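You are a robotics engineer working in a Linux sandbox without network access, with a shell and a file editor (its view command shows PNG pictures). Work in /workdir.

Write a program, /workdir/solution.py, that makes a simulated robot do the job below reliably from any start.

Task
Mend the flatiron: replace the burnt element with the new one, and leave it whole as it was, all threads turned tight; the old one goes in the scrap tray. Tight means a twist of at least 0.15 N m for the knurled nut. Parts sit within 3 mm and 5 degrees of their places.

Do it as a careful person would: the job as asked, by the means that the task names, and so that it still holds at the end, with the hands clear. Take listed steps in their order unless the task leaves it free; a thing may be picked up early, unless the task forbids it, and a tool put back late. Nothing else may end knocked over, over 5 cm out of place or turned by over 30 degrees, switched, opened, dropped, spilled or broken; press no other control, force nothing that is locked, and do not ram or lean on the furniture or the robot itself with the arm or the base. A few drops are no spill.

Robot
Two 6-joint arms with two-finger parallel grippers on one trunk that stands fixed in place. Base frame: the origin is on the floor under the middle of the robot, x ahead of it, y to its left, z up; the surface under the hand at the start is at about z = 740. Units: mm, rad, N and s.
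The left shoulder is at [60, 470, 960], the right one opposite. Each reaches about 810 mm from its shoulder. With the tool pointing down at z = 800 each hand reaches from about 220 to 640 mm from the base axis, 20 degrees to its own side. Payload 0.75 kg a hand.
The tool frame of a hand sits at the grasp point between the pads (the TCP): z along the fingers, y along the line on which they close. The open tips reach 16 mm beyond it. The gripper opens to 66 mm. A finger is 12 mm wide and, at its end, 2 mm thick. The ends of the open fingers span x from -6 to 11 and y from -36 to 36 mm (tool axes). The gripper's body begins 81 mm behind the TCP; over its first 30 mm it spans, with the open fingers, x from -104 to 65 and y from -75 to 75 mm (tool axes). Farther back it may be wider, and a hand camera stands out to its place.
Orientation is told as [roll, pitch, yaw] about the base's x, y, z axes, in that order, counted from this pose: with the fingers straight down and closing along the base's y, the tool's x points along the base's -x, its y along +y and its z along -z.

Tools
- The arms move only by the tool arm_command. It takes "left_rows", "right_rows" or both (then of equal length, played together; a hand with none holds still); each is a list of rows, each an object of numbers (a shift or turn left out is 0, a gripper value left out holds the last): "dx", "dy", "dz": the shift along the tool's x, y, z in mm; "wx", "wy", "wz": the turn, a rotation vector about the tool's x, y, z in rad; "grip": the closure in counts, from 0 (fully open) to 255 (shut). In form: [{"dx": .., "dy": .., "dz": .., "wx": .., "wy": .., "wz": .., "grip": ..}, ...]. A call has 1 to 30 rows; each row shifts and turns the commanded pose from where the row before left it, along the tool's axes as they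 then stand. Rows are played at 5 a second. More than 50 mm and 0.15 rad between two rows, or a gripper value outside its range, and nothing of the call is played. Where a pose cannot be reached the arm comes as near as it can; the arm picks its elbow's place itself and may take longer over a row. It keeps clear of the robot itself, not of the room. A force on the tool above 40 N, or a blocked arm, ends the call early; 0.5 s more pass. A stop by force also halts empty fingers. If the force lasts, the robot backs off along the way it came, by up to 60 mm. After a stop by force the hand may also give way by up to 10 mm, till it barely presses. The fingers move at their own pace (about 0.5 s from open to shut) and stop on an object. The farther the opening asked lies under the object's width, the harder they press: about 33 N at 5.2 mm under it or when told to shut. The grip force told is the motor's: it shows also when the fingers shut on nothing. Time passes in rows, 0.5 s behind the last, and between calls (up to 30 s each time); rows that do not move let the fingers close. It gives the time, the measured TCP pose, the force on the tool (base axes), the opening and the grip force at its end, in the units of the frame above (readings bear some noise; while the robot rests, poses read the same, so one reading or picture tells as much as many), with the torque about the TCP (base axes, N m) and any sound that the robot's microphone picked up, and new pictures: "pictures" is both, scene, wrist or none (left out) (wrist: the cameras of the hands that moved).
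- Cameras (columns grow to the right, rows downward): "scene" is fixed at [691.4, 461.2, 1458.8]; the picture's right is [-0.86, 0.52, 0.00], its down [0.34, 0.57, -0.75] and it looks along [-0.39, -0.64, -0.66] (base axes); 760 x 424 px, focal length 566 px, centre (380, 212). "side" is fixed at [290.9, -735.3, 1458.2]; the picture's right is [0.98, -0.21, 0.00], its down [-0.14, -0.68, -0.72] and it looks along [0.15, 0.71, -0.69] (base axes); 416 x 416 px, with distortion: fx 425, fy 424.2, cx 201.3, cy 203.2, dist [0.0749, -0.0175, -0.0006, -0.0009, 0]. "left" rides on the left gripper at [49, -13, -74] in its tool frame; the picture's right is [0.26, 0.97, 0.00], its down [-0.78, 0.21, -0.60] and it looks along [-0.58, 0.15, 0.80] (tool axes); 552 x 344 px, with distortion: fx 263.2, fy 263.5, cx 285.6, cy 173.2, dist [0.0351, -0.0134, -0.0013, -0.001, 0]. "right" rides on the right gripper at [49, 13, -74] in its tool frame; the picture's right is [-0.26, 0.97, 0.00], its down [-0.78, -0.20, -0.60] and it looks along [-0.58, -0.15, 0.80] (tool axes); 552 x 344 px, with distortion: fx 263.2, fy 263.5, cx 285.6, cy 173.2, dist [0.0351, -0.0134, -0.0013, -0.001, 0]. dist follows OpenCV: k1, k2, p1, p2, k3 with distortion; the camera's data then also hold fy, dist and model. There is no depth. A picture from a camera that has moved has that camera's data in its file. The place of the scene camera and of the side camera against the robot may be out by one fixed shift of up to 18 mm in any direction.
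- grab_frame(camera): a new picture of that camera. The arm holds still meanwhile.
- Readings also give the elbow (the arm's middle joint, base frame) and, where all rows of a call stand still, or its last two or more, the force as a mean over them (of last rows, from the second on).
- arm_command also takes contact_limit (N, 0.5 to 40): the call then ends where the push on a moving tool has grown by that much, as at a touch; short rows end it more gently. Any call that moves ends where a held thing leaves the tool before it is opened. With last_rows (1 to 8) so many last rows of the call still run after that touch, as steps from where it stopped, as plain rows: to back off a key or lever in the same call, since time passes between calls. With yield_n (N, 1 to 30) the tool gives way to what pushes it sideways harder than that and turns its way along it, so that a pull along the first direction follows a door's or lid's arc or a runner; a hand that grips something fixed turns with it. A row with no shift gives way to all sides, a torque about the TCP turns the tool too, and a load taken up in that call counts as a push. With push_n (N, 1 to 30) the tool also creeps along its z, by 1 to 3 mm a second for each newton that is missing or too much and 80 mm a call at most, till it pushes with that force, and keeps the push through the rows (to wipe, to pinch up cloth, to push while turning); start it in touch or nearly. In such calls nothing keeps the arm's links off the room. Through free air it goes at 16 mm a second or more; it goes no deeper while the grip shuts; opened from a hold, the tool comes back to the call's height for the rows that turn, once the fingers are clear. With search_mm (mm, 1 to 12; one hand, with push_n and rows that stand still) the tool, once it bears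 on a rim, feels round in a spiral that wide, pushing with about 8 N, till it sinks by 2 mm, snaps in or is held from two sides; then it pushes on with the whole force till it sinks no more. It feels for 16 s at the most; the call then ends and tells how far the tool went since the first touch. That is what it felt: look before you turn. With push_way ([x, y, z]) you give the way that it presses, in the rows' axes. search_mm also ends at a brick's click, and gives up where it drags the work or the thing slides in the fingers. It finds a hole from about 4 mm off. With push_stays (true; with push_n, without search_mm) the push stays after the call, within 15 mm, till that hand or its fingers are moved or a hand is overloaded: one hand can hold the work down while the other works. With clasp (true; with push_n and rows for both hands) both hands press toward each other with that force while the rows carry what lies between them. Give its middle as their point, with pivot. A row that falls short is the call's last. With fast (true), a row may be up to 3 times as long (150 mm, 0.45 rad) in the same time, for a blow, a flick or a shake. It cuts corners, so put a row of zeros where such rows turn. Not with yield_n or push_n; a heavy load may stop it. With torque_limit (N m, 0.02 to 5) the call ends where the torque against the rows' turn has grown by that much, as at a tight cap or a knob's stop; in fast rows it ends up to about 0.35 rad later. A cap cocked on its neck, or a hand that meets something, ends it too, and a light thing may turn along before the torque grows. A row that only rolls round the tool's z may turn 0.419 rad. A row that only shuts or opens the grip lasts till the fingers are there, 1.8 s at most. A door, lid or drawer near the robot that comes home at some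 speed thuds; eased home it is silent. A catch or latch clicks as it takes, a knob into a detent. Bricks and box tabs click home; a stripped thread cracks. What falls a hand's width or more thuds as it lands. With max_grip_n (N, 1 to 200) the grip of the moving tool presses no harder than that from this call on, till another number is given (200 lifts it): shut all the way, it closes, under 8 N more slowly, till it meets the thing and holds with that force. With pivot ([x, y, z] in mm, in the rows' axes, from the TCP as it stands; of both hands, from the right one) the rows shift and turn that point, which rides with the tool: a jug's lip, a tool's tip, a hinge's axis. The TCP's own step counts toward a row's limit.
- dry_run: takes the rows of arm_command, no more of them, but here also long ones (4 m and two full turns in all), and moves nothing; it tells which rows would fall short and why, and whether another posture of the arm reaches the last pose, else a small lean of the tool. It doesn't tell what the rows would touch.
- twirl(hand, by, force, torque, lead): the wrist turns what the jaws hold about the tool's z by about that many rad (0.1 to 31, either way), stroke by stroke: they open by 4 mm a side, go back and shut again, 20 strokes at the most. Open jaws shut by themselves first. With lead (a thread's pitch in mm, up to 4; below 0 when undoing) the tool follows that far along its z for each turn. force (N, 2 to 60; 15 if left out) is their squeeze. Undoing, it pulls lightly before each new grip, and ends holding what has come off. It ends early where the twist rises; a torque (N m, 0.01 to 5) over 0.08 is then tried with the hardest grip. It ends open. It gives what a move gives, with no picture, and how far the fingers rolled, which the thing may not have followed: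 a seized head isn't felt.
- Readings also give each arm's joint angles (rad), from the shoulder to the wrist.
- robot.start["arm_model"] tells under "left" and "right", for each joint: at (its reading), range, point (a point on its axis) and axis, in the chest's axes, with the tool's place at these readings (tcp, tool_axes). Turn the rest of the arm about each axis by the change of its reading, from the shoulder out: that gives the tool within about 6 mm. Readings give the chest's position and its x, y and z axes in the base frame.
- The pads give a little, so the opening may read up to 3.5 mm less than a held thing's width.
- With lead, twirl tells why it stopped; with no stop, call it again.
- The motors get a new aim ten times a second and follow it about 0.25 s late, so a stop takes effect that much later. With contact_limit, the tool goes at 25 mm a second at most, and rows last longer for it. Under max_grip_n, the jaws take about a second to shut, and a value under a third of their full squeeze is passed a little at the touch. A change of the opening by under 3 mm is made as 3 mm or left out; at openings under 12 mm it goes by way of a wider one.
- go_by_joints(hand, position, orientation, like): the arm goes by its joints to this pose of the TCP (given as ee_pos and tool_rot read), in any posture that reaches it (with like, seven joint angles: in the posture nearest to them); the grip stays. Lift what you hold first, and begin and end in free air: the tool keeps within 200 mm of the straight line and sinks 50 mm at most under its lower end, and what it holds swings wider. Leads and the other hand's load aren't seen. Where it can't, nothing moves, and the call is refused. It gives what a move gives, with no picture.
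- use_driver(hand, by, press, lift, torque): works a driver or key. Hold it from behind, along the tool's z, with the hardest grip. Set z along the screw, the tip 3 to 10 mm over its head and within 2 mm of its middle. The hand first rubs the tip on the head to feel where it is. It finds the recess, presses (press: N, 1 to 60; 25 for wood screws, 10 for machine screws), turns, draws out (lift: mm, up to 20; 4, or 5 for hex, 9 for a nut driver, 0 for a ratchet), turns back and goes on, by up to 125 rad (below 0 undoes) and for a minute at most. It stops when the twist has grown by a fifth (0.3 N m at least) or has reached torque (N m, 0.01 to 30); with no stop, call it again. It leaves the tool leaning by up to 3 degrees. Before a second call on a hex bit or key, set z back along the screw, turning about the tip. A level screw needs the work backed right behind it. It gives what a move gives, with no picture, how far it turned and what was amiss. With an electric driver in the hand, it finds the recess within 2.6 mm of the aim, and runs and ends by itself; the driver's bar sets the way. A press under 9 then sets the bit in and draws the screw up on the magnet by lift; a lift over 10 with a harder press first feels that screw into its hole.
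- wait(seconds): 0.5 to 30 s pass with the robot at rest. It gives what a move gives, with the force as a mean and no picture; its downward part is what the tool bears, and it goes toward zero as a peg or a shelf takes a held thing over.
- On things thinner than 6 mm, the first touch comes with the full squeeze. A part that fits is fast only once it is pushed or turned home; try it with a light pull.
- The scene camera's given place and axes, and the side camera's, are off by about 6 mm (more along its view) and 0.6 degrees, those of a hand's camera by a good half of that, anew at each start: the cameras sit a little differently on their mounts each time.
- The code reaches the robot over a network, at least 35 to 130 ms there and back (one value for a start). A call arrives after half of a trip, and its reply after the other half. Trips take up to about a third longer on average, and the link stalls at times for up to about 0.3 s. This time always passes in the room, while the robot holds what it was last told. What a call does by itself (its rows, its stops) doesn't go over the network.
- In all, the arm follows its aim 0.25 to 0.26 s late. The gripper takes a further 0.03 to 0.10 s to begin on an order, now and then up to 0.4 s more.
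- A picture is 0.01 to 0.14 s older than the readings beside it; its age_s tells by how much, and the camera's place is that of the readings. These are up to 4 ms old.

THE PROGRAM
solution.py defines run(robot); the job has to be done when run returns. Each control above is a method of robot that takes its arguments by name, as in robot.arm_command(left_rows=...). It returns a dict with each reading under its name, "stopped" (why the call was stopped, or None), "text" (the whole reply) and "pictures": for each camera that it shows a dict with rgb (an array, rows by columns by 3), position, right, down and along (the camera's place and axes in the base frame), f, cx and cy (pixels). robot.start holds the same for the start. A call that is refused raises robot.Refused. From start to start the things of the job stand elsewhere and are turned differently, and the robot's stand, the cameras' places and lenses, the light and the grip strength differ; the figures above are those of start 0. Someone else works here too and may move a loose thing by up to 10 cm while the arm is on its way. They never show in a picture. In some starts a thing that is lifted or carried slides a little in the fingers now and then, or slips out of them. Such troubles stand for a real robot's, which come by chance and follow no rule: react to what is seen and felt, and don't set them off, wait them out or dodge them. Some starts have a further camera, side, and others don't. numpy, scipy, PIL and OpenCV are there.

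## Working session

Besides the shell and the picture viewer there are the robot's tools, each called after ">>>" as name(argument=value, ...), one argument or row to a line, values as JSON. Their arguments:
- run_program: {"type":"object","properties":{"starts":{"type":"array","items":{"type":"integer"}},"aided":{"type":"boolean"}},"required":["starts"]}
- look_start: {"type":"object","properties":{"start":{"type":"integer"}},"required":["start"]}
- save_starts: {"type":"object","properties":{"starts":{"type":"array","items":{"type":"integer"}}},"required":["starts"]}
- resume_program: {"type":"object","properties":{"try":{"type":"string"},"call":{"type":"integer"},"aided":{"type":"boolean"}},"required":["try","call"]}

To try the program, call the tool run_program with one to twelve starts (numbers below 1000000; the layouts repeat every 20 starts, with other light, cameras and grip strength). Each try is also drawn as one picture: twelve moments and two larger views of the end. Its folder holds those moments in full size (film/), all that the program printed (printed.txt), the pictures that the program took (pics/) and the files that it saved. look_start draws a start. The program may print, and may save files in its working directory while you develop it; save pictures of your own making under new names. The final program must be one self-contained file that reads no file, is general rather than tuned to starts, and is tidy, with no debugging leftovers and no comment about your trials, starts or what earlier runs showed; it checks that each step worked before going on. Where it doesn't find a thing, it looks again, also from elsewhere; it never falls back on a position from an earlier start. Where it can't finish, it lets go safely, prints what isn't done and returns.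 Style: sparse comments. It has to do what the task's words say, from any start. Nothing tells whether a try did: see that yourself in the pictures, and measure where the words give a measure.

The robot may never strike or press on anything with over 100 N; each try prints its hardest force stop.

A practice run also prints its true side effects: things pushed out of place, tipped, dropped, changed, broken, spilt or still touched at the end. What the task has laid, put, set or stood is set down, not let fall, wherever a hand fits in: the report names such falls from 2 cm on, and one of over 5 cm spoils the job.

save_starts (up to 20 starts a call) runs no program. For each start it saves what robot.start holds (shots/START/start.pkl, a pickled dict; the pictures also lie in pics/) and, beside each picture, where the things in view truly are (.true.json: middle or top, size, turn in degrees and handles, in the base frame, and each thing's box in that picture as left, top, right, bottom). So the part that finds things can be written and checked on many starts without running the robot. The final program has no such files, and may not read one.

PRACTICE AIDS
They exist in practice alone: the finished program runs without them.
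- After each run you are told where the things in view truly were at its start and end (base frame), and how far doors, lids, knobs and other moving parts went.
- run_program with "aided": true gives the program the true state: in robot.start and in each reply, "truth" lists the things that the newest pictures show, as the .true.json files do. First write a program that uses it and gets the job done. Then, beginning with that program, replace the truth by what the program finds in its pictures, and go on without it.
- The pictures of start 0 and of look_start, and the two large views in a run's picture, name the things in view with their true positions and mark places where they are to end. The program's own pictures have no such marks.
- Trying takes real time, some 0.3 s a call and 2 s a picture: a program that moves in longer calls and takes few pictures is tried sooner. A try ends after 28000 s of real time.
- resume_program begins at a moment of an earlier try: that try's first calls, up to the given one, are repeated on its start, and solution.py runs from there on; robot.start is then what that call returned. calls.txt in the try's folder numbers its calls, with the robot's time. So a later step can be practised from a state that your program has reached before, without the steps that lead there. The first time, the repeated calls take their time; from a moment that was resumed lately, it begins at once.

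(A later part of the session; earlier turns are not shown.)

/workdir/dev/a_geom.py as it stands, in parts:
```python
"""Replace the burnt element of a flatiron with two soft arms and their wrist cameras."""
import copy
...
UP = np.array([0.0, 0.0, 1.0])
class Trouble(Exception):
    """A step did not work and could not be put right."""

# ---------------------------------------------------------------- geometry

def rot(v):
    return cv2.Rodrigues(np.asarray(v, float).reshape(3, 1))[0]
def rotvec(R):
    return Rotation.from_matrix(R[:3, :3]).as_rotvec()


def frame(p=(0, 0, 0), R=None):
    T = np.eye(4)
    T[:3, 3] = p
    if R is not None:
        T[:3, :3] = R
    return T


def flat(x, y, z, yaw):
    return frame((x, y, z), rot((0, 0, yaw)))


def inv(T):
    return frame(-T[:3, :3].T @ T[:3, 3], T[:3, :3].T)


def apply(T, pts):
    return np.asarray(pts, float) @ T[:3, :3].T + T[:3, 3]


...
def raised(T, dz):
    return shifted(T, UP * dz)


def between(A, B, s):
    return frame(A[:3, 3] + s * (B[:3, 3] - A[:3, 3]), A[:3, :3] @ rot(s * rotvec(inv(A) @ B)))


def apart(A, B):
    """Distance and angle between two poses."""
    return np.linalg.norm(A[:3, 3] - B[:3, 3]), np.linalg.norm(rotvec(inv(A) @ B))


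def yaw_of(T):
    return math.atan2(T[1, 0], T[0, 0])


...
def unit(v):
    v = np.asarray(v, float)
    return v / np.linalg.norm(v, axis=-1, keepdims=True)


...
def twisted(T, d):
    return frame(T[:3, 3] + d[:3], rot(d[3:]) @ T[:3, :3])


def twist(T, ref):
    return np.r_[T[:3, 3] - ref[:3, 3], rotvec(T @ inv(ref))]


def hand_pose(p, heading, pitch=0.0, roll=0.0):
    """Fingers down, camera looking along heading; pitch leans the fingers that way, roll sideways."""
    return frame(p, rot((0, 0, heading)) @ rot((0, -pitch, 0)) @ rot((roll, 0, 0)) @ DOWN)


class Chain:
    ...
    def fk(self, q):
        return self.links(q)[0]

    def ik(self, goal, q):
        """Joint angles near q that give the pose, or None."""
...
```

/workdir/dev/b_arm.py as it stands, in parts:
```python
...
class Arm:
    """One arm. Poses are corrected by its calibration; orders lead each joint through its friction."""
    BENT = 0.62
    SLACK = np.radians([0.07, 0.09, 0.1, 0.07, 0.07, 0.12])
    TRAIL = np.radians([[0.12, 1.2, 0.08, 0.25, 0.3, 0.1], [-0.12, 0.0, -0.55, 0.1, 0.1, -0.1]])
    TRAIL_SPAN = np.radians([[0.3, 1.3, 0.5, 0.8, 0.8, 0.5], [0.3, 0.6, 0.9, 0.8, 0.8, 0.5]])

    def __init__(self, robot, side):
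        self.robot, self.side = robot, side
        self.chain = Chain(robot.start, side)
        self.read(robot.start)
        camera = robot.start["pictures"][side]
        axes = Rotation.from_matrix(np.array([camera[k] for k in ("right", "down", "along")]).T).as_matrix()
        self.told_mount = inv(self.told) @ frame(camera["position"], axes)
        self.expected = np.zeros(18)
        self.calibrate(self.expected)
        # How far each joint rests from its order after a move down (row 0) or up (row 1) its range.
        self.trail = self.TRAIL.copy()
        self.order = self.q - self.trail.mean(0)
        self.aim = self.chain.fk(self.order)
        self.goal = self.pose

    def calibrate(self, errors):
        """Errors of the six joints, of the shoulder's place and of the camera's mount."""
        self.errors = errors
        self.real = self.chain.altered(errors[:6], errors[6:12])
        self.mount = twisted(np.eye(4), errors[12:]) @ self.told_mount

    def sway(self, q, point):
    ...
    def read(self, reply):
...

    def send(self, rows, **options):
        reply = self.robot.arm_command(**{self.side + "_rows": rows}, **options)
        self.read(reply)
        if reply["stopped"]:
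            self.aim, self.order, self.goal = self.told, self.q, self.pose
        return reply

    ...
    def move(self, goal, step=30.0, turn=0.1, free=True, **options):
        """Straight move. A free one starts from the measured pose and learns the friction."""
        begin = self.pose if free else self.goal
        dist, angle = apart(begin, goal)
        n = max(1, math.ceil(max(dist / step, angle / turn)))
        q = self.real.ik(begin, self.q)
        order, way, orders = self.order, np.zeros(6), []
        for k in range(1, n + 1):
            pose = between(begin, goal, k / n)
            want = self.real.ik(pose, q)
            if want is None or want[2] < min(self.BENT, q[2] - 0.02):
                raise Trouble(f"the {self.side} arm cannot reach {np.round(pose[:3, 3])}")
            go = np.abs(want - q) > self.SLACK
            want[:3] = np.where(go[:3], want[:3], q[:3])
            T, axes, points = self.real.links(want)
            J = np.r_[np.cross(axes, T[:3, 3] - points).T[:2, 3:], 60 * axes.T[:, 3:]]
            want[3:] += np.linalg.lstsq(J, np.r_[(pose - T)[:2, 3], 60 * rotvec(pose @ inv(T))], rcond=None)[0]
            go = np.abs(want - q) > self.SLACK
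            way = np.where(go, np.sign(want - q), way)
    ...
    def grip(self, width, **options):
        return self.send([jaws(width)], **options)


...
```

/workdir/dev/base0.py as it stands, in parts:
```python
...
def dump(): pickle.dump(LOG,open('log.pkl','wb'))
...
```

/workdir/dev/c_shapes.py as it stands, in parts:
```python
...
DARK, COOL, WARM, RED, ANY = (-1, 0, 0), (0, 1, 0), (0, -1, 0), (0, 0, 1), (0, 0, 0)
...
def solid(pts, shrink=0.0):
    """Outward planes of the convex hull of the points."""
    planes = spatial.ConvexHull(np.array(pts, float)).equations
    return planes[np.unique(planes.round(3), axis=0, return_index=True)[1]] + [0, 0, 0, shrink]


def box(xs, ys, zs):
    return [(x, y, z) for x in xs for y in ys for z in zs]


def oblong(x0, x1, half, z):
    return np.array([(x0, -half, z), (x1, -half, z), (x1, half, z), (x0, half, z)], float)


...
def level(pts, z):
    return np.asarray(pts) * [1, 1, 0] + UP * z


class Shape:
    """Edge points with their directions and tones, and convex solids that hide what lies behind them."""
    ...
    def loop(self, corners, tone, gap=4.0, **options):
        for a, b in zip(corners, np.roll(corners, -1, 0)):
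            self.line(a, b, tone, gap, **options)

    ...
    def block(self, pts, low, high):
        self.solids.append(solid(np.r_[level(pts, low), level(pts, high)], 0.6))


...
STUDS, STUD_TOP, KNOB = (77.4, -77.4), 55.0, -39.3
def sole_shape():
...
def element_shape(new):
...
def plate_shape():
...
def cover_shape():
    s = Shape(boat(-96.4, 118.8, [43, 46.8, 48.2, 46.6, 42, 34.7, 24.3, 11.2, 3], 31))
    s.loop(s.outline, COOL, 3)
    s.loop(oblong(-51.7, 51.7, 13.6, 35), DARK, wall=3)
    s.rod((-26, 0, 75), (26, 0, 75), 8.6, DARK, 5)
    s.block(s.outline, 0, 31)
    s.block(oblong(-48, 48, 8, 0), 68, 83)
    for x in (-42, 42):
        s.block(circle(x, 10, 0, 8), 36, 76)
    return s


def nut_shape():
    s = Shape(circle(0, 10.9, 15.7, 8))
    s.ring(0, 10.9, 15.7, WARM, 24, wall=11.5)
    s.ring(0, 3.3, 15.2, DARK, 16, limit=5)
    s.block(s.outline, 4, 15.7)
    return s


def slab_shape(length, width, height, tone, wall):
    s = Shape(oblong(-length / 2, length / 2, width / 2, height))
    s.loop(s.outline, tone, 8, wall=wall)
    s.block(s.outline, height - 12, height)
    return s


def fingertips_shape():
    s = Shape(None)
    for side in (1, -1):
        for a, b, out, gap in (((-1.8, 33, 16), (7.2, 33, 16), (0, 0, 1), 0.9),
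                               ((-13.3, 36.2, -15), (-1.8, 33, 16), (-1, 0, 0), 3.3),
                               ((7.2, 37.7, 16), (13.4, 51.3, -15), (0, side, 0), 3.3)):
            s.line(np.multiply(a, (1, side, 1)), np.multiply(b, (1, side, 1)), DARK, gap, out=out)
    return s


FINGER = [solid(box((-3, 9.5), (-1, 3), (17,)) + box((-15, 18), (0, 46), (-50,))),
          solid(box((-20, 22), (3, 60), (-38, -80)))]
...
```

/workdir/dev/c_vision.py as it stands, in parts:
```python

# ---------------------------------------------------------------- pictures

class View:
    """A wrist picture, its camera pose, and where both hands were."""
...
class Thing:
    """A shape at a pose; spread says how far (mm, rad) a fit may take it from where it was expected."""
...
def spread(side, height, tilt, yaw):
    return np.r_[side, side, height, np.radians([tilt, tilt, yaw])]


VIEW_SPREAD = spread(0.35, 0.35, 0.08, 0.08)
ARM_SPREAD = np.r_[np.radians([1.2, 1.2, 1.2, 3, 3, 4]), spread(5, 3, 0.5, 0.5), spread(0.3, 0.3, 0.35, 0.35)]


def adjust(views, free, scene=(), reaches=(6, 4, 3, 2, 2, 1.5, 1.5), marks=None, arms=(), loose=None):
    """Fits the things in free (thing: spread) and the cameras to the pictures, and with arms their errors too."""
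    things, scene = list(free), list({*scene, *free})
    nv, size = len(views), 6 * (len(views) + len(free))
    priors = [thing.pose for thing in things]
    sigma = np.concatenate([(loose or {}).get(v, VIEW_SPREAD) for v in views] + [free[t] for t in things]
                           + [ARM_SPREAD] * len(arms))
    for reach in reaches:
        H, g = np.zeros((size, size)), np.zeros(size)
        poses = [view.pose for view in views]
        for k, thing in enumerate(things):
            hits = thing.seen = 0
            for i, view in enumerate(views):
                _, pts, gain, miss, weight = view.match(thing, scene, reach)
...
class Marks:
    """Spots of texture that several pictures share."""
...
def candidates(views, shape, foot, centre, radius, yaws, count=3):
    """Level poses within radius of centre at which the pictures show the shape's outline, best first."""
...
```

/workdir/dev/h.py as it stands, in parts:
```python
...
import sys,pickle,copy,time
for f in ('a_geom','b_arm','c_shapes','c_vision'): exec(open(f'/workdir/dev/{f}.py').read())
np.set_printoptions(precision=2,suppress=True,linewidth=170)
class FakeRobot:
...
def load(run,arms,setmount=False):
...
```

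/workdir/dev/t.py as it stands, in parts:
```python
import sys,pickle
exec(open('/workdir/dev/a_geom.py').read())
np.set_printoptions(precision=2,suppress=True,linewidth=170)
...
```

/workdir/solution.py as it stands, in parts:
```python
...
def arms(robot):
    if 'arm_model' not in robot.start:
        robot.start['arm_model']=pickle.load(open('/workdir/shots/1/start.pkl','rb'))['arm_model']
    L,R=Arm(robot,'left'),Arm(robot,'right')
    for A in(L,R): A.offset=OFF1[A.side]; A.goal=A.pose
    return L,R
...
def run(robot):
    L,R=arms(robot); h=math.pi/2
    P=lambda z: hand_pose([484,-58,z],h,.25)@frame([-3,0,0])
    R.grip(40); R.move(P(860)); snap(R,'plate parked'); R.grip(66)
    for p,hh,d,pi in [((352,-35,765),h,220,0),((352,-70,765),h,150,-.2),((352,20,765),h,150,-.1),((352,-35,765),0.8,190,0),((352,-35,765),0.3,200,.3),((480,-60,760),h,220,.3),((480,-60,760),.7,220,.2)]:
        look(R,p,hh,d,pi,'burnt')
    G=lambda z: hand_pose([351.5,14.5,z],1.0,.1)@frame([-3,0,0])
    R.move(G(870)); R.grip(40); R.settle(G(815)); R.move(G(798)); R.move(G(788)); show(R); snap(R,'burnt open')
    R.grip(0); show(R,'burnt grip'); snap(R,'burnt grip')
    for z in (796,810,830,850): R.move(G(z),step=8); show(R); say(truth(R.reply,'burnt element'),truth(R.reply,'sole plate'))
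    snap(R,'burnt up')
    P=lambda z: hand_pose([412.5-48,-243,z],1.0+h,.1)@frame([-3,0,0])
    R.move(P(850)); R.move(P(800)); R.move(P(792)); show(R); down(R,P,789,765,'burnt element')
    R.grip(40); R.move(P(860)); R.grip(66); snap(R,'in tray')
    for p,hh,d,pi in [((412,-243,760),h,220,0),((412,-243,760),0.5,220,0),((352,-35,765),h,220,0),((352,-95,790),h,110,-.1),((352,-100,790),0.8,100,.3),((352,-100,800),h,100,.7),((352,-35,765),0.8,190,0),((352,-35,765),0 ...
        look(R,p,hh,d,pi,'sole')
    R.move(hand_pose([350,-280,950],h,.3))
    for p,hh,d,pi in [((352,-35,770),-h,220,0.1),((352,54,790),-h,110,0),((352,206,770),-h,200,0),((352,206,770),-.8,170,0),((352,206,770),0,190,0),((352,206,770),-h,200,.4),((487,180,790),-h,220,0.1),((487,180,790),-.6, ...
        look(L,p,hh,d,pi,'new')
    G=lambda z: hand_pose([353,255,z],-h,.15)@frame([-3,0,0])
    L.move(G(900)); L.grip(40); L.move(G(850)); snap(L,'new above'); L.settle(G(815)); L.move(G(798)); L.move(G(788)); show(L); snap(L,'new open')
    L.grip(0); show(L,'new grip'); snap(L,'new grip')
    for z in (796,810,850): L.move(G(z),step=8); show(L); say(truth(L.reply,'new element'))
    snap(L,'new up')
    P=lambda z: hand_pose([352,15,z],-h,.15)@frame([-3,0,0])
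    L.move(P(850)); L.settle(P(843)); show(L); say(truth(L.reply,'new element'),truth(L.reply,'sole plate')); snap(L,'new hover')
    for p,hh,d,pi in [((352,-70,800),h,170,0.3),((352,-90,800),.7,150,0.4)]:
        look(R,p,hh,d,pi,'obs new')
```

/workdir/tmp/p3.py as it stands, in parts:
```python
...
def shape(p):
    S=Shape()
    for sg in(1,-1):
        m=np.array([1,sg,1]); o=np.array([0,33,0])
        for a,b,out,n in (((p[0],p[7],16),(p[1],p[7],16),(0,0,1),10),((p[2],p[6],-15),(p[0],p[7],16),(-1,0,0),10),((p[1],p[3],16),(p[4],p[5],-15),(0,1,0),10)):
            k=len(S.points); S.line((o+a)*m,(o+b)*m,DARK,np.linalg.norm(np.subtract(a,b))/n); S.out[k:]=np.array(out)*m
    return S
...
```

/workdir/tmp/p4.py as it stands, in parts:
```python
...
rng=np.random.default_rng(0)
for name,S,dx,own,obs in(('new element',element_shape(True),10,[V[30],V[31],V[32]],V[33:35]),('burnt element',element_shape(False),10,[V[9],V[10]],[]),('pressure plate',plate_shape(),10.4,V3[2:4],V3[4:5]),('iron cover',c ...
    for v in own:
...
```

View /workdir/tmp/a.png

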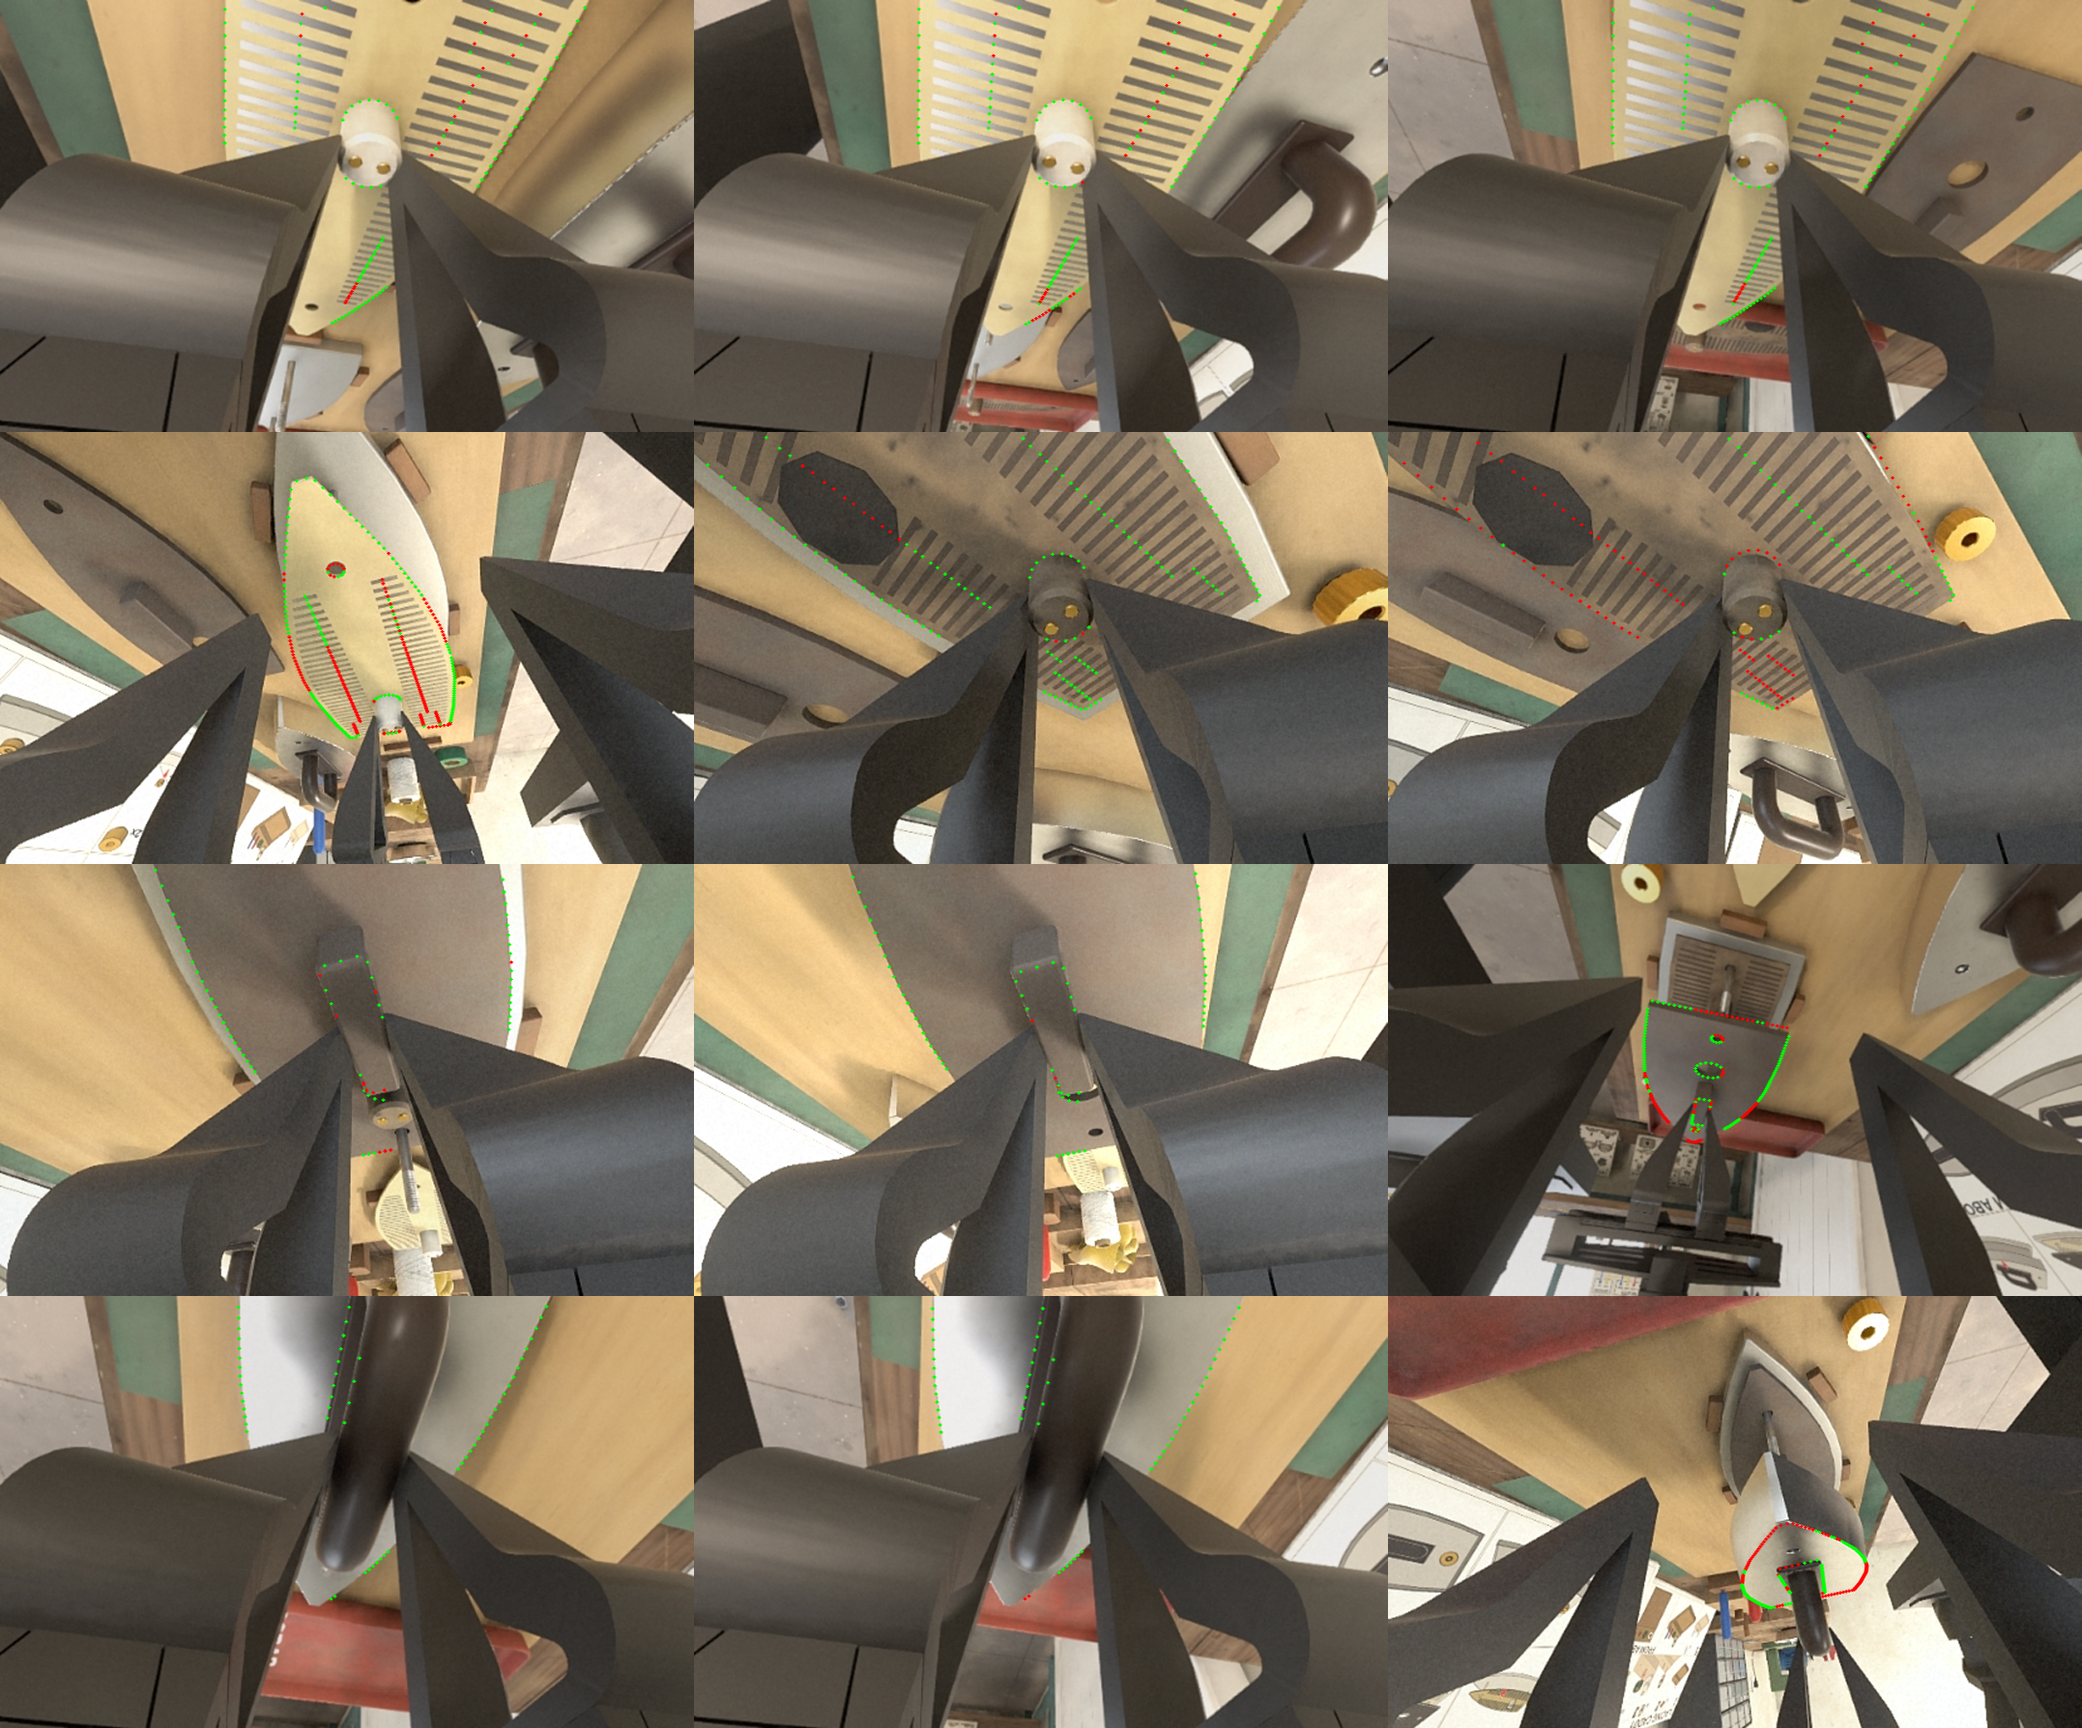

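```bash
cd /workdir
python3 - <<'E'
s=open('dev/c_shapes.py').read()
i=s.index("def slab_shape"); j=s.index("def fingertips_shape")
s=s[:i]+'''def board_shape():
    s = Shape(oblong(-310, 310, 145, 0))
    s.loop(s.outline, WARM, 8)
    return s


def tray_shape():
    s = Shape(oblong(-123.5, 123.5, 61.5, 21))
    s.loop(s.outline, RED, 6, wall=15)
    for a, b in zip(s.outline, np.roll(s.outline, -1, 0)):
        s.block([a, b, a * (0.96, 0.92, 1), b * (0.96, 0.92, 1)], 0, 21)
    return s


'''+s[j:]
s=s.replace('''    s.block(s.outline, 0, 31)
    s.block(oblong(-48''','''    s.solids.append(solid(np.r_[s.outline, level(s.outline, -3) * (1.12, 1.18, 1)], 0.6))
    s.block(oblong(-48''')
i=s.index("FINGER =")
s=s[:i]+'''def hand_points(width):
    """Points on the outside of a hand, in its tool frame."""
    w = width / 2
    fingers = [box((x0, x1), (-w - y, -w, w, w + y), (z,))
               for x0, x1, y, z in ((-3, 9, 3, 16), (-8, 11, 10, 0), (-13, 14, 18, -15), (-17, 19, 32, -35))]
    palm = box(np.linspace(-104, 65, 7), np.linspace(-75, 75, 6), (-81, -110, -140))
    return np.concatenate(fingers + [box((-20, 22), (-75, -50, -25, 25, 50, 75), (-55,)), palm,
                                     box((35, 70), (-30, 0, 30), (-68,))])


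FINGER = [solid(box((-3, 9), (-0.5, 4), (17,)) + box((-14, 15), (2, 20), (-15,)) + box((-20, 20), (2, 46), (-50,))),
          solid(box((-20, 22), (5, 60), (-38, -80)))]
PALM = solid(box((-104, 65), (-75, 75), (-70, -260)))
'''
open('dev/c_shapes.py','w').write(s)

b=open('dev/b_arm.py').read()
b=b.replace("    BENT = 0.62\n","    BENT, STRETCHED = 0.64, 0.54\n")
b=b.replace("min(self.BENT, q[2] - 0.02)","min(self.STRETCHED, q[2] - 0.02)")
b=b.replace('''        self.goal = self.pose

    def calibrate''','''        self.goal = self.pose
        self.shoulder = self.chain.points[1]
        self.outward = np.sign(self.shoulder[1])
        self.rest = hand_pose((330, 420 * self.outward, 990), -0.6 * self.outward)
        self.resting = self.chain.ik(self.rest, self.q)
        self.load = self.hold = None

    def calibrate''')
b=b.replace('''    def send(self, rows''','''    def bearing(self, point):
        return math.atan2(point[1] - self.shoulder[1], point[0] - self.shoulder[0])

    def reaches(self, pose, bent=BENT):
        if np.linalg.norm(pose[:3, 3] - 200 * pose[:3, 2] - self.shoulder) > 615:
            return False
        q = self.real.ik(pose, self.resting)
        return q is not None and q[2] > bent and q[1] < 1.17 and abs(q[3]) < 1.3 and q[4] > 0.3 and abs(q[5]) < 2.3

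    def eased(self, pose):
        """The pose, leaned about the TCP as far as it takes to reach it."""
        axis = unit(np.cross(pose[:3, 3] - self.shoulder, UP))
        for lean in np.arange(0, 0.9, 0.03):
            leaned = twisted(pose, np.r_[0, 0, 0, axis * lean])
            if self.reaches(leaned):
                return leaned
        return pose

    def send(self, rows''')
open('dev/b_arm.py','w').write(b)
E
cat > dev/d_bench.py <<'E'


# ---------------------------------------------------------------- the bench

SURFACE = 740.0
EVERY_WAY = np.radians(np.arange(0, 360, 2.5))
RESTING = spread(5, 1.5, 0.3, 4)
# Survey of the left hand, mirrored for the right: x and y looked at, heading, pitch, roll.
SURVEY = ((440, 220, 0.5, 0.1, -0.25), (440, 100, -0.2, -0.15, 0.0), (450, 0, -0.8, 0.4, 0.0),
          (420, 60, -1.05, 0.1, 0.3), (400, -20, -1.7, 0.35, -0.2), (420, 150, -2.3, -0.1, 0.2),
          (420, 200, -1.5, 0.0, 0.0))


class Bench:
    """What is known of the things on the board, and the means to look at them and move among them."""

    def __init__(self, robot):
        self.robot = robot
        self.arms = [Arm(robot, "left"), Arm(robot, "right")]
        self.board, self.tray = Thing("board", board_shape()), Thing("scrap tray", tray_shape())
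        self.sole, self.plate = Thing("sole", sole_shape()), Thing("pressure plate", plate_shape())
        self.old, self.new = Thing("burnt element", element_shape(False)), Thing("new element", element_shape(True))
        self.cover = Thing("cover", cover_shape())
        self.nuts = [Thing(name, nut_shape()) for name in ("front nut", "rear nut")]

    @property
    def scene(self):
        things = [self.tray, self.sole, self.old, self.new, self.plate, self.cover, *self.nuts]
        return [thing for thing in things if thing.pose is not None]

    @property
    def floor(self):
        return SURFACE + 12 if self.board.pose is None else self.board.pose[2, 3]

    def other(self, arm):
        return self.arms[1 - self.arms.index(arm)]

    def sunk(self, pts, margin, but=None):
        """How far the deepest point lies under the top of the board or of a thing within margin of it."""
        depth = self.floor - pts[:, 2].min()
        for thing in self.scene:
            local = apply(inv(thing.pose), pts)
            for planes in thing.shape.solids if thing is not but else ():
                out = local @ planes[:, :3].T + planes[:, 3]
                over = out[:, np.abs(planes[:, 2]) < 0.9].max(1) < margin
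                depth = max(depth, -out[over, planes[:, 2].argmax()].min(initial=1e3))
        return depth

    def travel(self, arm, goal):
        """Goes up, across and down, so that the hand and its load pass over everything."""
        start, pts = arm.pose, hand_points(arm.width)
        if arm.load:
            pts = np.r_[pts, apply(arm.hold, level(arm.load.shape.points, 0))]
        way = [between(start, goal, s) for s in np.linspace(0, 1, 30)]
        top = self.sunk(np.concatenate([apply(T, pts) - UP * T[2, 3] for T in way]), 15, arm.load) + 12
        if not arm.load:
            top = max(top, self.floor + 116)
        up, over = (arm.eased(raised(T, top - T[2, 3])) if T[2, 3] < top - 1 else T for T in (start, goal))
        stops = [up, over, goal]
        q, p = arm.real.ik(up, arm.q), arm.real.ik(over, arm.resting)
        if q is not None and p is not None and abs(q[5] - p[5]) > 2:
            stops.insert(1, frame(between(up, over, 0.5)[:3, 3], arm.real.fk((q + p) / 2)[:3, :3]))
        for before, stop in zip([start] + stops, stops):
            if stop is not before and not arm.move(stop, 20 if arm.load else 35):
                raise Slip(f"the {arm.side} arm was stopped: {arm.reply['stopped']}")

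    def make_way(self, arm):
        """Sends the other arm to its rest."""
        other = self.other(arm)
        if apart(other.pose, other.rest)[0] > 60:
            self.travel(other, other.rest)

    def snap(self, arm):
        reply = self.robot.grab_frame(camera=arm.side)
        for hand in self.arms:
            hand.read(reply)
            if hand.load:
                hand.load.pose = hand.pose @ hand.hold
        return View(arm, reply["pictures"][arm.side], self.arms)

    @staticmethod
    def viewpoint(arm, point, distance, heading, pitch=0.0, roll=0.0):
        """The pose from which the camera sees the point just over the gap between the fingers."""
        T = hand_pose(point, heading, pitch, roll)
        return T @ frame(-arm.mount[:3, 3] - distance * unit((-0.45, 0.12 * arm.outward, 0.88)))

    def look(self, arm, point, distance, headings):
        """Pictures of a point, one for each heading from which the arm can see it."""
        views = []
        for heading in headings:
            poses = (self.viewpoint(arm, point, distance, heading, pitch) for pitch in np.arange(0, 0.9, 0.1))
            pose = next((T for T in (raised(T, max(0, self.floor + 116 - T[2, 3])) for T in poses)
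                         if arm.reaches(T)), None)
            if pose is not None:
                self.make_way(arm)
                self.travel(arm, pose)
                if arm.width < 60:
                    arm.grip(66)
                views.append(self.snap(arm))
        return views

    def search(self, thing, views, centre, radius, feet, yaws=EVERY_WAY, room=RESTING):
        """Sets the thing to the pose near centre that suits the pictures best, if any suits them well."""
        poses = [T for foot in feet for T in candidates(views, thing.shape, foot, centre, radius, yaws)]
        others = [other for other in self.scene if other is not thing]
        trials = [Thing(thing.name, thing.shape, T) for T in poses + [thing.pose] * (thing.pose is not None)]
        for trial in trials:
            adjust(views, {trial: room}, others, loose=STEADY)
        enough = min(0.4 * len(thing.shape.points), 90)
        trials = [t for t in trials if t.seen > enough and not any(
            o.shape.outline.shape == t.shape.outline.shape and apart(o.pose, t.pose)[0] < 1.5 for o in others)]
        best = max(trials, key=lambda trial: trial.score, default=None)
        if best is None or best.score < 0.5:
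            return False
        thing.pose, thing.score = best.pose, best.score
        return True

    def fit_camera(self, arm, views):
        """Finds the camera's place on the hand from the fingers, which alone stay sharp in the mean picture."""
        mean = copy.copy(views[0])
        mean.tones, mean.hands = np.mean([view.tones for view in views], 0), []
        tool = arm.real.fk(mean.q)
        tips = Thing("fingertips", fingertips_shape(), tool)
        adjust([mean], {tips: spread(5, 5, 0.35, 0.35)}, reaches=(30, 25, 20, 15, 12, 10, 8, 6, 5, 4, 3, 2, 2),
               loose=STEADY)
        if tips.score < 0.7:
            raise Trouble(f"the {arm.side} camera does not show its fingers")
        arm.expected[12:] = twist(inv(tips.pose) @ tool, np.eye(4))
        arm.calibrate(arm.expected.copy())

    def survey(self):
        """Calibrates both arms by what their cameras share, and finds everything."""
        views = []
        for arm in self.arms:
            self.make_way(arm)
            arm.grip(66)
            own, s = [], arm.outward
            for x, y, heading, pitch, roll in SURVEY:
                self.travel(arm, arm.eased(self.viewpoint(arm, (x, y * s, SURFACE), 320, heading * s, pitch, roll * s)))
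                own.append(self.snap(arm))
            self.fit_camera(arm, own)
            views += own
        adjust(views, {}, reaches=(60, 40, 25, 15, 10, 6, 4, 3, 2, 1.5), marks=Marks(views), arms=self.arms)
        if not any(self.search(self.cover, views, (450, 0), 300, [SURFACE + 22 + dz], room=spread(5, 8, 1, 4))
                   for dz in (0, 14, -14)):
            raise Trouble("the iron was not found")
        middle, floor, yaw = self.cover.pose[:3, 3], self.cover.pose[2, 3] - 10, yaw_of(self.cover.pose)
        for arm in self.arms[::-1]:
            views += self.look(arm, middle + UP * 30, 200, arm.bearing(middle) + arm.outward * np.array([0.6, -0.6]))
        self.search(self.board, views, middle, 130, [floor], [yaw], spread(10, 3, 1, 3))
        self.search(self.new, views, middle, 350, [floor + 10], room=spread(5, 5, 1, 4))
        self.search(self.tray, views, middle, 350, [floor], EVERY_WAY[:72], spread(5, 3, 1, 4))
        flats = [thing for thing in (self.board, self.cover, self.new) if thing.pose is not None]
        for thing in flats:
            thing.pose = flat(*thing.pose[:3, 3], yaw_of(thing.pose))
        adjust(views, {thing: spread(5, 5, 0.02, 2) for thing in flats}, self.scene, (6, 4, 3, 2, 2, 1.5, 1.5, 1.5),
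               Marks(views), self.arms)
        if self.board.pose is None:
            raise Trouble("the board was not found")
        self.sole.pose = raised(self.cover.pose, -10)
        for nut, x in zip(self.nuts, STUDS):
            nut.pose = self.cover.pose @ frame((x, 0, 32))
        return views
E
python3 - <<'E'
c=open('/workdir/dev/c_vision.py').read()
c=c.replace("VIEW_SPREAD = spread(0.35, 0.35, 0.08, 0.08)\n","VIEW_SPREAD, STEADY = spread(0.35, 0.35, 0.08, 0.08), 0.01\n")
c=c.replace("arms=(), loose=None):","arms=(), loose=1.0):").replace("[(loose or {}).get(v, VIEW_SPREAD) for v in views]","[np.outer(np.broadcast_to(loose, nv), VIEW_SPREAD).ravel()]")
open('/workdir/dev/c_vision.py','w').write(c)
a=open('/workdir/dev/a_geom.py').read()
a=a.replace('''

# ---------------------------------------------------------------- geometry''','''

class Slip(Trouble):
    """A step went wrong and can be tried again."""


# ---------------------------------------------------------------- geometry''')
open('/workdir/dev/a_geom.py','w').write(a)
E
cat > dev/devlog.py <<'E'


# ---- dev only
import pickle,time,os,traceback
np.set_printoptions(precision=2,suppress=True,linewidth=190)
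LOGF=open('log.txt','w'); LOG=[]; T0=time.time(); CALLS=[0]; CUR={}
def say(*a): print(*a,file=LOGF,flush=True)
def pose6(T): return np.r_[T[:3,3],Rotation.from_matrix(T[:3,:3]).as_euler('xyz',degrees=True)] if T is not None else None
def truth(d,name): return [(x.get('centre'),x.get('yaw'),x.get('tilt')) for x in d.get('truth',[]) if x['name']==name]
def show(A,tag=''):
    e=A.pose[:3,3]-A.goal[:3,3]
    say(f'#{CALLS[0]} {time.time()-T0:.0f}s t={A.reply["t"]}',tag,A.side[0],'p',A.pose[:3,3].round(1),'e',e.round(1),np.degrees(rotvec(A.pose@inv(A.goal))).round(1),'F',A.force,'T',A.torque,'w',A.width,A.reply[A.side+'_grip_force'],A.reply['stopped'] or '', A.reply.get('sound') or '')
class Counted:
    def __init__(s,r): s.r=r; s.start=r.start; s.Refused=r.Refused
    def __getattr__(s,k):
        f=getattr(s.r,k)
        def g(*a,**kw): CALLS[0]+=1; return f(*a,**kw)
        return g
_send=Arm.send
def send(self,rows,**o):
    d=_send(self,rows,**o); show(self,f'{len(rows)}r'); return d
Arm.send=send
_snap=Bench.snap
def snap(self,arm):
    v=_snap(self,arm); v.n=CALLS[0]; os.makedirs('v',exist_ok=True)
    pickle.dump(dict(side=arm.side,d=arm.reply,cal={a.side:(a.errors,a.expected,a.told_mount) for a in self.arms},poses={t.name:t.pose for t in self.scene+[self.board]}),open(f'v/{v.n:04d}.pkl','wb'))
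    say(f'#{v.n} snap',arm.side); return v
Bench.snap=snap
_search=Bench.search
def search(self,thing,views,*a,**k):
    t=time.time(); old=thing.pose; ok=_search(self,thing,views,*a,**k)
    say('  search',thing.name,[v.n for v in views][-4:],ok,pose6(thing.pose),round(thing.score,2),'moved',None if old is None else twist(thing.pose,old)[:3].round(1),f'{time.time()-t:.1f}s'); return ok
Bench.search=search
def checkpoint(job,name):
    rs=[(x,x.robot) for x in [job,*job.arms]]
    for x,r in rs: x.robot=None
    st={k:v for k,v in job.__dict__.items()}
    def plain(o): return {k:(v.__dict__ if isinstance(v,Chain) else v.name if isinstance(v,Thing) else v) for k,v in o.__dict__.items() if k not in('shape','robot','reply')}
    pickle.dump(dict(calls=CALLS[0],arms=[plain(a) for a in job.arms],things={t.name:plain(t) for t in job.scene+[job.board]}),open(f'ck_{name}.pkl','wb'))
    for x,r in rs: x.robot=r
    say(f'==== checkpoint {name} at call {CALLS[0]}, {time.time()-T0:.0f}s')
def restore(cls,robot,path):
    now=robot.start; robot.start=pickle.load(open('/workdir/shots/1/start.pkl','rb')); job=cls(robot); robot.start=now
    ck=pickle.load(open(path,'rb')); CALLS[0]=ck['calls']
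    things={t.name:t for t in [job.board,job.tray,job.sole,job.old,job.new,job.plate,job.cover,*job.nuts]}
    for n,d in ck['things'].items(): things[n].__dict__.update(d)
    for a,d in zip(job.arms,ck['arms']):
        for k,v in d.items():
            if k in('chain','real'): c=copy.copy(a.chain); c.__dict__=dict(v); v=c
            if k=='load' and v: v=things[v]
            setattr(a,k,v)
        a.read(now)
    return job
def showcal(job):
    for a in job.arms: say('  cal',a.errors*([57.3]*6+([1]*3+[57.3]*3)*2))
E
cat > dev/e10.py <<'E'
def run(robot):
    B=Bench(Counted(robot))
    try:
        V=B.survey(); showcal(B); checkpoint(B,'survey')
        say('nudges',np.array([v.nudge for v in V]).std(0)*[1,1,1,57,57,57])
        for t in [B.board]+B.scene: say(t.name,pose6(t.pose),round(t.score,2))
        for arm in B.arms:
            for t in (B.nuts[0],B.nuts[1]):
                p=t.pose[:3,3]; vs=B.look(arm,p+UP*15,140,arm.bearing(p)+np.array([-.5,.5]))
                for v in vs:
                    c=Thing('c',B.cover.shape,B.cover.pose); adjust([v],{c:spread(3,3,.05,.3)},B.nuts,loose=STEADY); say('check',arm.side,twist(c.pose,B.cover.pose)*[1,1,1,57,57,57],round(c.score,2),c.seen)
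    except Exception: say(traceback.format_exc()); print('failed')
E
cat > dev/mk.sh <<'E'
#!/bin/sh
cd /workdir; cat dev/a_geom.py dev/b_arm.py dev/c_shapes.py dev/c_vision.py dev/d_bench.py $(ls dev/f_job.py 2>/dev/null) dev/devlog.py "$@" > solution.py; python3 -m py_compile solution.py && wc -l solution.py
E
chmod +x dev/mk.sh; dev/mk.sh dev/e10.py
sed -i "s/for f in ('a_geom','b_arm','c_shapes','c_vision')/for f in ('a_geom','b_arm','c_shapes','c_vision','d_bench')/" dev/h.py
python3 - <<'E'
exec(open('/workdir/dev/h.py').read())
B=Bench(FakeRobot(0))
for arm in B.arms:
    s=arm.outward; print(arm.resting)
    for x,y,h,p,r in SURVEY:
        T=B.viewpoint(arm,(x,y*s,SURFACE),320,h*s,p,r*s); print(T[:3,3],arm.reaches(T),arm.real.ik(T,arm.resting))
E
```

```text
990 solution.py
[ 0.18 -0.25  2.07 -0.    1.32 -0.42]
[324.86 188.67 938.73] True [ 0.83  0.01  2.   -0.05  0.86  1.35]
[373.07  88.11 961.61] True [0.85 0.6  1.03 0.09 1.64 0.65]
[313.84 104.39 895.88] True [ 1.    0.2   1.95 -0.13  0.61  0.29]
[288.64 116.57 922.42] True [ 1.14  0.24  1.76 -0.35  1.1   0.26]
[437.93 138.44 904.89] True [ 0.57  0.59  1.27  0.41  1.34 -1.28]
[420.77 250.08 949.08] True [ 0.58  0.14  1.8  -0.08  1.   -1.69]
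[388.35 293.64 949.67] True [ 0.49  0.11  1.81 -0.    1.22 -1.01]
[ 0.18 -0.25  2.07 -0.    1.32 -0.42]
[ 325.28 -187.27  936.75] True [ 0.84  0.02  2.   -0.05  0.86  1.35]
[372.07 -87.39 959.47] True [0.85 0.6  1.04 0.09 1.63 0.65]
[ 313.48 -103.46  893.62] True [ 1.    0.2   1.95 -0.14  0.6   0.3 ]
[ 288.34 -116.69  919.98] True [ 1.14  0.25  1.76 -0.35  1.09  0.26]
[ 436.59 -138.39  902.83] True [ 0.57  0.59  1.28  0.41  1.33 -1.28]
[ 420.93 -250.92  946.77] True [ 0.58  0.14  1.8  -0.08  0.99 -1.7 ]
[ 387.41 -294.08  947.43] True [ 0.49  0.11  1.82 -0.    1.21 -1.01]
```

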